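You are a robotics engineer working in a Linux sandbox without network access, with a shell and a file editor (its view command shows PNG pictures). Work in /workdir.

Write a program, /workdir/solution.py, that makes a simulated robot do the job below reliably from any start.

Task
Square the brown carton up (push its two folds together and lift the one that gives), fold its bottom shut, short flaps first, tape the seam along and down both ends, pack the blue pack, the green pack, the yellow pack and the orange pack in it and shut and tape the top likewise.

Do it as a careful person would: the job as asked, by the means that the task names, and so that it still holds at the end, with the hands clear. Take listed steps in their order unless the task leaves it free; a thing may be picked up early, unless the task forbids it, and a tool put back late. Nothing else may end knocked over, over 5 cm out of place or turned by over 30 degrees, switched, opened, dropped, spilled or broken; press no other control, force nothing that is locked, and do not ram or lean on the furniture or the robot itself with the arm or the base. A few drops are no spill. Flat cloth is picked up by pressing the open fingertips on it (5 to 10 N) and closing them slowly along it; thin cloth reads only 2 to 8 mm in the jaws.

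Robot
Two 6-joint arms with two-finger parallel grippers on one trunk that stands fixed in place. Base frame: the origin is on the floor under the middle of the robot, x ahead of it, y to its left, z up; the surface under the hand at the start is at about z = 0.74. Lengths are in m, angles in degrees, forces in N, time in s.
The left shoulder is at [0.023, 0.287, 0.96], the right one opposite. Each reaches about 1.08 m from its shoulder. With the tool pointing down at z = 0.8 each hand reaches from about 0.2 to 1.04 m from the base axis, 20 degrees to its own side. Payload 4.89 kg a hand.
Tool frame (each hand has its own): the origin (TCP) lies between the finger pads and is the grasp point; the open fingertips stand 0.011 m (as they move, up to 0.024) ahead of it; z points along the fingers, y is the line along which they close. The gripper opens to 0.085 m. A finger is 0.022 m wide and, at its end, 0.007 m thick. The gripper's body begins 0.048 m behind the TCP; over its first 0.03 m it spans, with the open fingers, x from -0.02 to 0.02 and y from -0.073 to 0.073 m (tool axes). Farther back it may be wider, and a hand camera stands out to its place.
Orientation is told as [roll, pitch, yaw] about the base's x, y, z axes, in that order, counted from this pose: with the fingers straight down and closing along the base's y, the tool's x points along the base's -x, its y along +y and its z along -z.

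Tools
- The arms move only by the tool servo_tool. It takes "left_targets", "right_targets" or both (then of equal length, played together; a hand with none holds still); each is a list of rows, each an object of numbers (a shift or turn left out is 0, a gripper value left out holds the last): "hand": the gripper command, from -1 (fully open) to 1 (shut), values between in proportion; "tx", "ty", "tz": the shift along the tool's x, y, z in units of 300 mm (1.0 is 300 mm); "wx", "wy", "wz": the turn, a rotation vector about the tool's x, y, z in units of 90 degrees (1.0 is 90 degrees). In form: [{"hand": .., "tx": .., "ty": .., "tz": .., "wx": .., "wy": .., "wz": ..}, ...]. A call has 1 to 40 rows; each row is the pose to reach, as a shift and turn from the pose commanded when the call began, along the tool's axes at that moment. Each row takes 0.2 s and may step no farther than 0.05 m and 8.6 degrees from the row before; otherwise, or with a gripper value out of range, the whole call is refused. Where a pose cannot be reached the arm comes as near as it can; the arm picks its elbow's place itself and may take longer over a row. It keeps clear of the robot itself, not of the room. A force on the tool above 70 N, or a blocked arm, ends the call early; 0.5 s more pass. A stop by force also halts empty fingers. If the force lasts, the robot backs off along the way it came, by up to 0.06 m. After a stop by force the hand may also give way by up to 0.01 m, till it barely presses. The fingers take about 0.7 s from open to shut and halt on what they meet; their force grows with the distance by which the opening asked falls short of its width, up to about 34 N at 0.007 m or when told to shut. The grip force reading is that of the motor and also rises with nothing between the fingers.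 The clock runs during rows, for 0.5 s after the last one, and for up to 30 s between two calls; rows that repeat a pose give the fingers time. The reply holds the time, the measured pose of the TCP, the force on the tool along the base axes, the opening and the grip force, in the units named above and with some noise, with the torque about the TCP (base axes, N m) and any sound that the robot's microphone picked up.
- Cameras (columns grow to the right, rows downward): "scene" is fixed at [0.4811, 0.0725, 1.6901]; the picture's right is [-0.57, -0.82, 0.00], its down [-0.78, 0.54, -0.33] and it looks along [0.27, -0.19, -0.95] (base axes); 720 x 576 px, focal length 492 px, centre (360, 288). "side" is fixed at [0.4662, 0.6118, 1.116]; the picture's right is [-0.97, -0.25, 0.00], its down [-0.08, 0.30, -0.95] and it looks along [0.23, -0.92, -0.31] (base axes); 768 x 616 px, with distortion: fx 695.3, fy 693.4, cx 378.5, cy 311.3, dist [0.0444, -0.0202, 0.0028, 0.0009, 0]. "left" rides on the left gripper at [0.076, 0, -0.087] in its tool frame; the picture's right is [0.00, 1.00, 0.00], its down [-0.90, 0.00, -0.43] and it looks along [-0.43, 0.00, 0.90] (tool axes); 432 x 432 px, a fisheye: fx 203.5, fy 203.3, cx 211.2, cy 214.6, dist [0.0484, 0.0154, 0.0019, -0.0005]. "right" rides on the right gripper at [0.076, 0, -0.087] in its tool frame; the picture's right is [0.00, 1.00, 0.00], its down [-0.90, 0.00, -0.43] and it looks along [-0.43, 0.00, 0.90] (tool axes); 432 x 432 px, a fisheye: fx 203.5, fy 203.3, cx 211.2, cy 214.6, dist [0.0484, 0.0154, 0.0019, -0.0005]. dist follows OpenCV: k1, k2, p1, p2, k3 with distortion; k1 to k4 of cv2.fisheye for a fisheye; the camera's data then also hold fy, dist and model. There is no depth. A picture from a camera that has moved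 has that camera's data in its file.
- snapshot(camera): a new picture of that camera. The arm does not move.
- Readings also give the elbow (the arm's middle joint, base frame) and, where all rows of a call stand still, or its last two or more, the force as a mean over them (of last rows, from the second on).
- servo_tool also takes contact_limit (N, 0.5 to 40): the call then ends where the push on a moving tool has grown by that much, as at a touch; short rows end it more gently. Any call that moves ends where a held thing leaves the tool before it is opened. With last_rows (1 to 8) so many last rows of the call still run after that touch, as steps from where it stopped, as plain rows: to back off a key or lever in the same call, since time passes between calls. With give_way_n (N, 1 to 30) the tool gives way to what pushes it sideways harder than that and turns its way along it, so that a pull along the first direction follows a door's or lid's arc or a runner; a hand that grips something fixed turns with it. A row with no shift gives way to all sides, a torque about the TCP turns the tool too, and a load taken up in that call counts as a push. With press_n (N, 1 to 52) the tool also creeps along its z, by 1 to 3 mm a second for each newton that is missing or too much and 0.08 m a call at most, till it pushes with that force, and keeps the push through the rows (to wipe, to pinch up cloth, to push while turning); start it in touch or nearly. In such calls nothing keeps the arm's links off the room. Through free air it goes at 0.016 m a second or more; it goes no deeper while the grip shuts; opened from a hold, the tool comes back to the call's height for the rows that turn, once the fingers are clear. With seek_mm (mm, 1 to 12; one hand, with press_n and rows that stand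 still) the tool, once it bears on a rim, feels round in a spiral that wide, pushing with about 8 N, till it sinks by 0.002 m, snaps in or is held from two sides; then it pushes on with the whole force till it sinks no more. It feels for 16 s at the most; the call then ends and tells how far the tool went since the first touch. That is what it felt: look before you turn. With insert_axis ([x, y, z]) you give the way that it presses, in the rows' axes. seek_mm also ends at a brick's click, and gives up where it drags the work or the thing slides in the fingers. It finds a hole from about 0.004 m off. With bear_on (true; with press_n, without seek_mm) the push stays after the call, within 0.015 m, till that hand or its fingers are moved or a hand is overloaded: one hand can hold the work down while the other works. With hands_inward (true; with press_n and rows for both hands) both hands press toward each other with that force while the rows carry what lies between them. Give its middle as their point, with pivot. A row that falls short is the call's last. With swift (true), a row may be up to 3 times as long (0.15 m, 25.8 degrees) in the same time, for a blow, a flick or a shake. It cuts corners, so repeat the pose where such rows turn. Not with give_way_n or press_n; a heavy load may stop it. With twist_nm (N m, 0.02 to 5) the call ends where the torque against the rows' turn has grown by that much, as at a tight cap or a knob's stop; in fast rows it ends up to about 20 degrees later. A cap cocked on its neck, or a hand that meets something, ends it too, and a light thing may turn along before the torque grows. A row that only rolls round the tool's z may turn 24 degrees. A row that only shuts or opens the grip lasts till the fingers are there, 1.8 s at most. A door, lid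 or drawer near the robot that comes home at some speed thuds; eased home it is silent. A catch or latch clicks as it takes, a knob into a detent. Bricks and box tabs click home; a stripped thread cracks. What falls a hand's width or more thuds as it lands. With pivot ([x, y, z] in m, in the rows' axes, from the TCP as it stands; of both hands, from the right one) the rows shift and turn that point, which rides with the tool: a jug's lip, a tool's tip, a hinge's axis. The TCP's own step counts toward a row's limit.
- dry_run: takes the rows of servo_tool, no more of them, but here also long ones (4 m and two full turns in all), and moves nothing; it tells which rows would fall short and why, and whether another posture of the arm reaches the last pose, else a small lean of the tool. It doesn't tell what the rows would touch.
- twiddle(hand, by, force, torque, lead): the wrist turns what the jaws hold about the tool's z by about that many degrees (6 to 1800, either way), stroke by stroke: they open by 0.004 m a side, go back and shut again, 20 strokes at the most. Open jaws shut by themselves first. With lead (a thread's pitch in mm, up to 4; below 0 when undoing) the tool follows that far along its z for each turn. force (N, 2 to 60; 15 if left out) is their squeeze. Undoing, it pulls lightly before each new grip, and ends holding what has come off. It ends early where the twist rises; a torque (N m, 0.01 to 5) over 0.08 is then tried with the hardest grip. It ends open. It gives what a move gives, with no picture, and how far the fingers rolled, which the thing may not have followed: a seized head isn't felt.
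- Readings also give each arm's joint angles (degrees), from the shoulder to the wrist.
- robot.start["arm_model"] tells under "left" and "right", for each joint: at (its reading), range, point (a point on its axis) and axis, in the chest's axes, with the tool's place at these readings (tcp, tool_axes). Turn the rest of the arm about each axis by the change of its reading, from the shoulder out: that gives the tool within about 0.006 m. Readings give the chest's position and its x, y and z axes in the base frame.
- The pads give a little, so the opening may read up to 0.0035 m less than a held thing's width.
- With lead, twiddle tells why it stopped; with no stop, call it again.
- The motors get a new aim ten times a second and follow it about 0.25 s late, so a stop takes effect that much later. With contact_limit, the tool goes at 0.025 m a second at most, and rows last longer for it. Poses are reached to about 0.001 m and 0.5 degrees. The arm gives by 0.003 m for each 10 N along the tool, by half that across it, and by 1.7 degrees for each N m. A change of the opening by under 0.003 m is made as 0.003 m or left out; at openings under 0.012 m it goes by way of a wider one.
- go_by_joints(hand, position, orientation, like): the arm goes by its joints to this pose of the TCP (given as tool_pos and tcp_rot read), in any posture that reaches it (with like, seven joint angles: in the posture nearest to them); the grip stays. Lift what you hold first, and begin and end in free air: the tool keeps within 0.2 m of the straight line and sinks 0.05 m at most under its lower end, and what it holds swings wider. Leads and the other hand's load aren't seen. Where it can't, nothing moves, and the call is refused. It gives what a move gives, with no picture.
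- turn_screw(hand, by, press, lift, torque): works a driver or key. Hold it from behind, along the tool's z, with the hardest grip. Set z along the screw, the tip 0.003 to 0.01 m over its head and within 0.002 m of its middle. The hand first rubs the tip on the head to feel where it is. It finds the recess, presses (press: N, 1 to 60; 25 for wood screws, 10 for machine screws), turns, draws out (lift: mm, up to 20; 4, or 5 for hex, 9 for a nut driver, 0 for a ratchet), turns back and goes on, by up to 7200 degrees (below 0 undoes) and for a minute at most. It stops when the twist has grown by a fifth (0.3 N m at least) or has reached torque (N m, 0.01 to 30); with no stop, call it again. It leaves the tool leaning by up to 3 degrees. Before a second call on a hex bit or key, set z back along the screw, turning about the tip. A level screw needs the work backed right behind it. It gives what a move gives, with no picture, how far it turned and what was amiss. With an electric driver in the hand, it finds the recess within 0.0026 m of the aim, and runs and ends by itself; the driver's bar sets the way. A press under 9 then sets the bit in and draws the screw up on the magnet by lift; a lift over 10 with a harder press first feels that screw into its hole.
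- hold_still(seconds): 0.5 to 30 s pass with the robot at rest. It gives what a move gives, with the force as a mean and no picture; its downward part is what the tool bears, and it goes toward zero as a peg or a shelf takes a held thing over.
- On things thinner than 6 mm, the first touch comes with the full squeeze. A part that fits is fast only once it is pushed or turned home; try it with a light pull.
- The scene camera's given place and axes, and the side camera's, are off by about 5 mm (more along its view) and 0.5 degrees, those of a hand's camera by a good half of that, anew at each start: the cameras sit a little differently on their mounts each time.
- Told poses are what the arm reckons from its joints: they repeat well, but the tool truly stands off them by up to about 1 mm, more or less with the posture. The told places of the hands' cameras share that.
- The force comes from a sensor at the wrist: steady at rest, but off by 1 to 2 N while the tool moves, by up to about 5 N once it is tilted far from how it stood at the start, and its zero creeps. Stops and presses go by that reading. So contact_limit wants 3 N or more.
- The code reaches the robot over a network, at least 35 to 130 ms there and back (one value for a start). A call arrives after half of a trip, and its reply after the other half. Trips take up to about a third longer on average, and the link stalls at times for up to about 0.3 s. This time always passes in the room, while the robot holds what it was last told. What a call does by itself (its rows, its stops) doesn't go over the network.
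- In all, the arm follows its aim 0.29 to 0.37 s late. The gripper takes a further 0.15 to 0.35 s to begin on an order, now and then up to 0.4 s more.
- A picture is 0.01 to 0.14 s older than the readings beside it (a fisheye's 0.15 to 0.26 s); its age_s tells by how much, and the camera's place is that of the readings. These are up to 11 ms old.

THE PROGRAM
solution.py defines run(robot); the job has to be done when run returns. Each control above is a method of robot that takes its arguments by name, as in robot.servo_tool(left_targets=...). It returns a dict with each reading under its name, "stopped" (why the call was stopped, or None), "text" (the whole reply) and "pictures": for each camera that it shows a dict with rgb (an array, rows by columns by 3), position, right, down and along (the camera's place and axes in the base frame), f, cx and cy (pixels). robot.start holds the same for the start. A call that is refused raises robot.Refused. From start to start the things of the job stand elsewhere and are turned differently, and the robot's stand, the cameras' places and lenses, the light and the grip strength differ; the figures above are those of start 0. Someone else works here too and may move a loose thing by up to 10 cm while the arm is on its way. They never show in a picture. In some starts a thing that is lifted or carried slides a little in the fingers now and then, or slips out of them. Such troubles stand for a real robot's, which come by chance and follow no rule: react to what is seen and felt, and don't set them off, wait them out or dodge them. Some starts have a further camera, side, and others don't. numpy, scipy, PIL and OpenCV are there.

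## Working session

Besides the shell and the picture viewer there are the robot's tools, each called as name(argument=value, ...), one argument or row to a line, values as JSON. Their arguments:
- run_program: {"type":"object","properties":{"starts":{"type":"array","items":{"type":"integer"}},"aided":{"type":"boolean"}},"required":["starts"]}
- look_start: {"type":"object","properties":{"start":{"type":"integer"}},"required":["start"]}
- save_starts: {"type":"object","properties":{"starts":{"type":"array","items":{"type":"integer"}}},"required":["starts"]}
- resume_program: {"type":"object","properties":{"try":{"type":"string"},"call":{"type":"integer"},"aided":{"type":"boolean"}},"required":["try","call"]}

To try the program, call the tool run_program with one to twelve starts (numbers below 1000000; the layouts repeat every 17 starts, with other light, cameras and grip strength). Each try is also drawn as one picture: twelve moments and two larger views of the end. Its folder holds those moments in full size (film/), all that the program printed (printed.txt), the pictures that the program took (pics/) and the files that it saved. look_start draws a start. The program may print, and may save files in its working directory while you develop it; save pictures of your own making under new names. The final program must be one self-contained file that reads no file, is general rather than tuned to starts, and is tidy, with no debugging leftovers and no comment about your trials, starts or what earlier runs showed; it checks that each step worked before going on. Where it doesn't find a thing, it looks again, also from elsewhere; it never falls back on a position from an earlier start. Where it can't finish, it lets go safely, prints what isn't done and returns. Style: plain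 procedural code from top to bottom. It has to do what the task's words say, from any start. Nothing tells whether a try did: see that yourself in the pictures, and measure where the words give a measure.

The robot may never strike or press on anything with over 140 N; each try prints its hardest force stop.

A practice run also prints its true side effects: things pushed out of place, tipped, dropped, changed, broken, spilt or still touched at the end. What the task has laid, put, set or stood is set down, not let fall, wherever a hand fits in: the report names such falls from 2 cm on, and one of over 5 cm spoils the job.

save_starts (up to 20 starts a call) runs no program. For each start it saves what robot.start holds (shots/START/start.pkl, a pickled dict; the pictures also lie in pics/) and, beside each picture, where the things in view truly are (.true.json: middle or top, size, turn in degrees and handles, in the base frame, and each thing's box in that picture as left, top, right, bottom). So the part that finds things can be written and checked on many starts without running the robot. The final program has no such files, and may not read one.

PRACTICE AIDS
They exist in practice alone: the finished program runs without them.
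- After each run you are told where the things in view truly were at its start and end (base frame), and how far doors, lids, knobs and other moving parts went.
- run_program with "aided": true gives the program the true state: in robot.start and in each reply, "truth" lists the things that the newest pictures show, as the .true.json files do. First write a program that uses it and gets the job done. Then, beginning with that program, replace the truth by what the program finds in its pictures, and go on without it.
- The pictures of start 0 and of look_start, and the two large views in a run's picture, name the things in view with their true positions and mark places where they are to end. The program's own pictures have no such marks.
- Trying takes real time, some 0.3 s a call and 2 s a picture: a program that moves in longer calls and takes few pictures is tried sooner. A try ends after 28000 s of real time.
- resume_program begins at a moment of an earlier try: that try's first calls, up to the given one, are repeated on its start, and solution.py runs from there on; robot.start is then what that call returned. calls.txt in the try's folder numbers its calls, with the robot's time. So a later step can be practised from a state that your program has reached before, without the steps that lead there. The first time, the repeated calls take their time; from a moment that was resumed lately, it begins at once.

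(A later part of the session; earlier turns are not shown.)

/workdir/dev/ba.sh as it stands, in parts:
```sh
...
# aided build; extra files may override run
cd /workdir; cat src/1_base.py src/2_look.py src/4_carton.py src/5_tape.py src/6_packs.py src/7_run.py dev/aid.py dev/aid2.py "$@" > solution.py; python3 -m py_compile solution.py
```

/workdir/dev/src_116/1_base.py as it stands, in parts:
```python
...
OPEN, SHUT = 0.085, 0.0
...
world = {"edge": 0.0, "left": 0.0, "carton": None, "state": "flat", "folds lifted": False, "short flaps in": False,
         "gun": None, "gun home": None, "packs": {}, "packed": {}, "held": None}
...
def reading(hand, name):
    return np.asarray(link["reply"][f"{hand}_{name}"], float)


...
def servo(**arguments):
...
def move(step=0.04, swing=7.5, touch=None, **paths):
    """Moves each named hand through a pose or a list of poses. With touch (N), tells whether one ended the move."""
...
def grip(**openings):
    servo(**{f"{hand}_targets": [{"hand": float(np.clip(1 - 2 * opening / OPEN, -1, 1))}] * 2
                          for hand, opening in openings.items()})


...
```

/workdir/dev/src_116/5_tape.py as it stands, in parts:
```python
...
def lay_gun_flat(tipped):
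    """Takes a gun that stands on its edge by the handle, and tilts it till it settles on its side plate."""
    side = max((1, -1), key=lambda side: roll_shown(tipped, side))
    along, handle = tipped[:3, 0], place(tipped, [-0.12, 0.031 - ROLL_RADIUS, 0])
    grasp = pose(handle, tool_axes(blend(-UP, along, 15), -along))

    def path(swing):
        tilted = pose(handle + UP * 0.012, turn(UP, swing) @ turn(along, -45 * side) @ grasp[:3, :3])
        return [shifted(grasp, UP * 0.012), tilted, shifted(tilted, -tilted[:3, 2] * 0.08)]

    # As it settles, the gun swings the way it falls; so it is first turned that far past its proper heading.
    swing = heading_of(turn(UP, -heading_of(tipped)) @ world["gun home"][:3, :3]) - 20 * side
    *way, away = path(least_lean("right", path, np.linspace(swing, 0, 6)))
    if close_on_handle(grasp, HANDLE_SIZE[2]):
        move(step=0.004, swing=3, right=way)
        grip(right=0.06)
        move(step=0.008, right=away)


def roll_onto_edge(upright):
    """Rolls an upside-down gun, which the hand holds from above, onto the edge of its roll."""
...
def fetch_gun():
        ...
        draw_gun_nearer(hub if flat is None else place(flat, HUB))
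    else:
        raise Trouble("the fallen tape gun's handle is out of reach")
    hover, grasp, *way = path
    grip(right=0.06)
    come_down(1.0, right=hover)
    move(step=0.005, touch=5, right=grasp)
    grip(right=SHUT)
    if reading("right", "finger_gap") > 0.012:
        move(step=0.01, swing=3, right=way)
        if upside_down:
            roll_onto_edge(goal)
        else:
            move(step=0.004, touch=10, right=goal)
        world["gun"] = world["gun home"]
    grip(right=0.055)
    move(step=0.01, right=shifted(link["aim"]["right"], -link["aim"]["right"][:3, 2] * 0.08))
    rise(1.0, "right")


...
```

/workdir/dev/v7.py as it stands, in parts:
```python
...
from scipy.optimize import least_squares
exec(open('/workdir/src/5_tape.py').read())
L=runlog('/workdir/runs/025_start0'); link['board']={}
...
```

```bash
cd /workdir && cat src/6_packs.py
```

```text
# ---------------------------------------------------------------- packing

def pack_hold(size, side, lean):
    """The pose of the tool in a pack's frame, with the camera to one side (a heading) and the wrist leaning there."""
    return pose([0, 0, 0.028 - size[2] / 2], tool_axes(blend(-UP, -toward(side), lean), toward(side)))


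def held_width(size, side):
    return size[0] if side % 180 else size[1]


def room_for(balls, name):
    """The smallest gap between some balls and the carton or a pack other than the named one."""
    blocks = [(frame, np.array(size) / 2) for other, (frame, size) in world["packs"].items() if other != name]
    return min(clearance(*block, balls) for block in blocks + [(world["carton"], OPEN_CARTON)])


def arm_clearance(hand, name, target, opening):
    """The smallest gap between an arm at this pose and the carton, the other packs and the bench; -1 out of reach."""
    angles = posture(hand, target)
    if angles is None:
        return -1.0
    apart = (min(opening, OPEN) + FINGER_THICKNESS) / 2
    tips = grid([-0.01, 0.01], [-apart, apart], [0.01], [0.0]).reshape(-1, 4)
    body, tips = (np.column_stack([place(target, balls[:, :3]), balls[:, 3]]) for balls in (HAND_BALLS, tips))
    balls = np.vstack([body, arm_balls(hand, angles)])
    return min(room_for(np.vstack([balls, tips]), name), *(balls[:, 2] - balls[:, 3] - BENCH))


def place_in_carton(size, side):
    """The frame of a pack on the lower of two piles, turned so that the hand's camera is toward the middle."""
    end = min((-1, 1), key=lambda end: round(pile_at(place(world["carton"], [end * 0.048, 0, 0])), 3))
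    point = place(world["carton"], [end * 0.048, 0, 0])
    return level_pose(*point[:2], heading_of(world["carton"]) + 90 + 90 * end + side, pile_at(point) + size[2] / 2)


def workable(hand, name, grasp, width):
    """Whether the hand can get to this pose on the bench, and away from it, past the carton."""
    hover = shifted(grasp, UP * 0.09)
    if any(arm_clearance(hand, name, stop, width + 0.02) < 0.004 for stop in (grasp, hover)):
        return False
    top = raised(hand, hover, 1.0)
    way = [[*point, 0.05] for point in np.linspace(hover[:3, 3], top[:3, 3], 5)]
    return reaches(hand, top, hover, grasp) and clearance(world["carton"], OPEN_CARTON, way) > 0


def direct_way(name, frame, size):
    """The hand and the side of a hold with which the pack goes straight into the carton, if any does."""
    ways = []
    for hand, side in [(hand, side) for hand in HANDS for side in (0, 180)]:
        hold = pack_hold(size, side, 12)
        grasp, inside = frame @ hold, place_in_carton(size, side) @ hold
        if (workable(hand, name, grasp, size[1]) and reaches(hand, inside, shifted(inside, UP * 0.2))
                and reaches(hand, inside, raised(hand, inside, 0.99))):
            ways.append((min(arm_clearance(hand, name, grasp, SHUT), 0.02), posture(hand, grasp)[2], hand, side))
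    return (*max(ways)[2:], 12, None) if ways else None


def free_for_pack(name, point, room):
    """Whether a pack at this point is well on the bench, this far from the other things."""
    return (0.05 < point[0] - world["edge"] < 0.34 and point[1] < world["left"]
            and clearance(pose(point, np.eye(3)), np.zeros(3), pack_balls(but=name) + gun_balls()) > room
            and clearance(world["carton"], OPEN_CARTON, [*point, 0]) > room)


def relay_way(name, frame, size):
    """A hand, a hold and a free place on the bench from which the pack can go on into the carton."""
    spots = grid(world["edge"] + np.arange(0.06, 0.22, 0.05), np.arange(-0.45, 0.25, 0.03), [frame[2, 3]])
    spots = sorted((spot for spot in spots.reshape(-1, 3) if free_for_pack(name, spot, 0.05)),
                   key=lambda spot: np.linalg.norm(spot - frame[:3, 3]) + 2 * np.linalg.norm(spot - shoulder("right"))
                   - free_for_pack(name, spot, 0.075))
    for hand, side, lean in [(hand, side, lean) for sides in ((0, 180), (90, 270))
                             for lean in (12, -10, 25, -25, 38, -38) for hand in HANDS for side in sides]:
        hold, width = pack_hold(size, side, lean), held_width(size, side)
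        if width > OPEN - 0.012 or not workable(hand, name, frame @ hold, width):
            continue
        for spot in [spot for spot in spots if hand == "right" or spot[1] > world["carton"][1, 3]]:
            for goal in [pose(spot, turn(UP, heading_of(frame) + swing)) for swing in (0, 30, -30, 60, -60, 90, -90)]:
                if workable(hand, name, goal @ hold, width) and direct_way(name, goal, size):
                    return hand, side, lean, goal
    return None


def pushing_path(frame, size, slide, axes):
    """The poses in which shut fingers come down behind a pack, slide it and leave again."""
    back = -unit(slide)
    overhang = max(0.0, back @ axes[:, 2]) / -axes[2, 2] * (size[2] - 0.008)
    behind = frame[:3, 3] + UP * (0.016 - size[2] / 2) + back * (abs(back @ frame[:3, :3]) @ size / 2 + overhang)
    on, loose, away = touching(behind, back, axes, SHUT), back * 0.008, -axes[:, 2]
    return [shifted(on, by) for by in (loose + away * 0.15, loose + away * 0.05, loose,
                                       slide, slide + loose, slide + loose + away * 0.15)]


def slide_way(name, frame, size):
    """A slide that gives the hands more room at a pack or brings it nearer; with a hand and its path."""
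    def merit(slide):
        room = max(arm_clearance(hand, name, shifted(frame, slide) @ pack_hold(size, side, lean), size[1] + 0.02)
                   for hand in HANDS for side in (0, 180) for lean in (12, -25, 25))
        return np.clip(room, -0.03, 0.02) - 0.1 * np.linalg.norm(frame[:3, 3] + slide - shoulder("left"))

    def free(slide):
        footprint = place(frame, grid(*[np.linspace(-1, 1, 5) * (span / 2 - 0.004) for span in size[:2]], [0]))
        swept = [[*(point + slide * share), 0] for point in footprint.reshape(-1, 3) for share in (0.4, 0.7, 1.0)]
        return room_for(swept, name) > 0 and free_for_pack(name, frame[:3, 3] + slide, 0.0)

    slides = [frame[:3, :3] @ toward(side) * length for side in (0, 90, 180, 270) for length in (0.04, 0.07, 0.1)]
    slants = [tool_axes(toward(heading) * lean - UP, toward(heading + camera)) for lean in (0.2, 0.5, 0.9, 1.2)
              for camera in (180, 0) for heading in sorted(range(-150, 151, 30), key=abs)]
    for slide in sorted(filter(free, slides), key=merit, reverse=True):
        for hand, axes in [(hand, axes) for axes in slants for hand in HANDS]:
            path = pushing_path(frame, size, slide, axes)
            if all(arm_clearance(hand, name, stop, SHUT) > 0.008 for stop in path[::-1]):
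                return slide, hand, path
    raise Trouble(f"the {name} pack cannot be reached")


def slide_pack(name, frame, size):
    """Pushes a pack that neither hand can take to a better place."""
    slide, hand, path = slide_way(name, frame, size)
    grip(**{hand: SHUT})
    come_down(0.99, **{hand: path[0]})
    move(step=0.02, **{hand: path[1]})
    if move(step=0.005, touch=6, **{hand: path[2]}):
        raise Trouble(f"the fingers find no room behind the {name} pack")
    move(step=0.008, **{hand: path[3:]})
    world["packs"][name] = shifted(frame, slide), size
    rise(0.99, hand)
    park(hand)


def take_pack(name):
    """Picks a pack up. Returns the side of the hold and, if it cannot go straight in, a place to relay it to."""
    frame, size = world["packs"][name]
    for _ in range(5):
        way = direct_way(name, frame, size) or relay_way(name, frame, size)
        if way is None:
            slide_pack(name, frame, size)
            see_carton("upright", reach=0.05, swing=15)
            park("right")
            frame, size = see_pack(name)
            continue
        hand, side, lean, relay = way
        hold, width = pack_hold(size, side, lean), held_width(size, side)
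        grip(**{hand: width + 0.02})
        come_down(1.0, **{hand: shifted(frame @ hold, UP * 0.09)})
        seen = note_packs(snapshot(hand), name)
        if seen is not None and world["packs"][name][1] == size:
            seen = min((seen, seen @ pose([0, 0, 0], turn(UP, 180))), key=lambda one: gap_between(frame, one)[1])
            shift, angle = gap_between(frame, seen)
            if shift < 0.02 and angle < 12:
                frame = seen
                break
        rise(1.0, hand)
        park(hand)
        frame, size = see_pack(name)
    else:
        raise Trouble(f"the {name} pack cannot be reached")
    move(step=0.02, **{hand: shifted(frame @ hold, UP * 0.04)})
    if move(step=0.005, touch=6, **{hand: frame @ hold}):
        raise Trouble(f"the fingers have come down on the {name} pack")
    grip(**{hand: SHUT})
    if not grips(hand, width):
        raise Trouble(f"the {name} pack is not between the fingers")
    world["packs"][name] = frame, size
    world["held"] = {"name": f"{name} pack", "hand": hand, "width": width, "pack": name, "hold": hold, "from": frame}
    move(step=0.015, **{hand: shifted(frame @ hold, UP * 0.08)})
    rise(0.99, hand)
    return side, relay


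def set_down(goal, clear):
    """Lowers the held pack, upright over the last stretch (clear), onto what lies under the goal, and lets go."""
    name, hand, hold, width = (world["held"][key] for key in ("pack", "hand", "hold", "width"))
    travel(**{hand: raised(hand, goal @ hold, 0.99)})
    world["packs"][name] = goal, world["packs"][name][1]
    move(step=0.02, **{hand: [shifted(goal @ hold, UP * above) for above in (clear, 0.03)]})
    move(step=0.004, touch=3, **{hand: shifted(goal @ hold, -UP * 0.015)})
    world["held"] = None
    grip(**{hand: width + 0.012})
    move(step=0.02, **{hand: shifted(goal @ hold, UP * clear)})
    rise(0.99, hand)
    park(hand)


def pack_one(name):
    """Moves a pack till it is seen in the carton."""
    park(*HANDS)
    for _ in range(4):
        if in_carton(see_pack(name)[0][:3, 3]):
            world["packed"][name] = world["packs"].pop(name)
            return
        side, relay = take_pack(name)
        if relay is None:
            set_down(place_in_carton(world["packs"][name][1], side), 0.19)
        else:
            set_down(relay, 0.09)
    raise Trouble(f"the {name} pack is not in the carton")
```

```bash
cd /workdir && python3 - <<'E'
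p='src/5_tape.py'; s=open(p).read()
old='''        move(step=0.004, swing=3, right=way)
        grip(right=0.06)
        move(step=0.008, right=away)
'''
new='''        try:
            move(step=0.004, swing=3, right=way)
        finally:
            grip(right=0.06)
        move(step=0.008, right=away)
'''
assert old in s; s=s.replace(old,new)
old='''    if reading("right", "finger_gap") > 0.012:
        move(step=0.01, swing=3, right=way)
        if upside_down:
            roll_onto_edge(goal)
        else:
            move(step=0.004, touch=10, right=goal)
        world["gun"] = world["gun home"]
    grip(right=0.055)
'''
new='''    try:
        if reading("right", "finger_gap") > 0.012:
            move(step=0.01, swing=3, right=way)
            if upside_down:
                roll_onto_edge(goal)
            else:
                move(step=0.004, touch=10, right=goal)
            world["gun"] = world["gun home"]
    finally:
        grip(right=0.055)
'''
assert old in s; s=s.replace(old,new); open(p,'w').write(s)
p='src/1_base.py'; s=open(p).read()
old='''    servo(**{f"{hand}_targets": [{"hand": float(np.clip(1 - 2 * opening / OPEN, -1, 1))}] * 2
                          for hand, opening in openings.items()})
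'''
new='''    servo(**{f"{hand}_targets": [{"hand": float(np.clip(1 - 2 * opening / OPEN, -1, 1))}] * 2
             for hand, opening in openings.items()})
'''
assert old in s; s=s.replace(old,new); open(p,'w').write(s)
E
bash dev/bf.sh && awk 'length>120' solution.py; python3 -c "import ast;ast.parse(open('solution.py').read())"; diff dev/final_116.py solution.py; cp solution.py dev/final_118.py; rm -rf dev/src_118; cp -r src dev/src_118; grep -n "#" solution.py | grep -v "# ------" | cut -c1-150
```

```text
308c308
<                           for hand, opening in openings.items()})
---
>              for hand, opening in openings.items()})
1234,1235c1234,1237
<         move(step=0.004, swing=3, right=way)
<         grip(right=0.06)
---
>         try:
>             move(step=0.004, swing=3, right=way)
>         finally:
>             grip(right=0.06)
1303,1310c1305,1314
<     if reading("right", "finger_gap") > 0.012:
<         move(step=0.01, swing=3, right=way)
<         if upside_down:
<             roll_onto_edge(goal)
<         else:
<             move(step=0.004, touch=10, right=goal)
<         world["gun"] = world["gun home"]
<     grip(right=0.055)
---
>     try:
>         if reading("right", "finger_gap") > 0.012:
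>             move(step=0.01, swing=3, right=way)
>             if upside_down:
>                 roll_onto_edge(goal)
>             else:
>                 move(step=0.004, touch=10, right=goal)
>             world["gun"] = world["gun home"]
>     finally:
>         grip(right=0.055)
14:# The carton. Its frame has the origin in the middle of the walls, x along the seam and z up.
16:HALF_LENGTH, HALF_WIDTH, HALF_HEIGHT = 0.1068, 0.0768, 0.048  # to the middle of the board
20:SLOT = -0.03  # where the upper flaps of the flat carton meet
21:SLANT = {"half open": 0.064, "tube": 0.014}  # how far the carton's top springs back from over its middle
25:OPEN_CARTON = np.array([0.112, 0.082, 0.125])  # half sizes, with the flaps standing
26:WORK_HEADING = -45.0  # with the seam on this diagonal, the two arms keep clear of each other
28:# Length, width and height of the packs.
31:LABEL = 0.8  # the share of a pack's length and width that the label on its top takes
33:# The tape gun. Its frame has x from the handle to the roller, y toward the roll and z up as it lies.
38:GUN_GRIP, GUN_LEAN = np.array([-0.062, -0.016, 0.0]), 45.0  # at this lean the handle's end rests on the gripper
40:# The hands.
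48:# Balls (x, y, z, radius in the tool frame) that cover the camera, the knuckles, the plug and the wrist.
52:# Tints: log(red / green) and log(green / blue), less those of the carton's board.
57:# The middles of the twelve edges of a block that spans from -1 to 1.
60:# The robot, its last reply, the hands' commanded poses and idle forces, sounds, each camera's tint of the board, and
61:# the measurements of where the hands' cameras sit.
65:# What is known of the things: the bench's front edge, how far left it is known to go, and where everything lies.
294:        if "left the tool" in why:  # open fingers have only come off the carton: go on from the nearest row
739:                # The fingers are as grey as the plate, so one view of it is not enough.
776:    # At the grasp, the bench and the pads leave the handle free only along its length.
952:    # The fingertips creep on the board, so they go a little farther than the carton has to.
992:    # Bearing down on the fold keeps the carton from sliding, so the left hand can ease off and make room.
1230:    # As it settles, the gun swings the way it falls; so it is first turned that far past its proper heading.
1260:    # The fingertips come down short of the hub's middle, where they would slide off its boss.
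1343:    else:  # the bench pushes a gun that hangs askew level again
1429:    bear("left", 18)  # any stop of the right hand has eased the left one's hold too
1447:    # Pressed onto the edge, the leaning gun would jam; so it goes round the edge clear of it.
```

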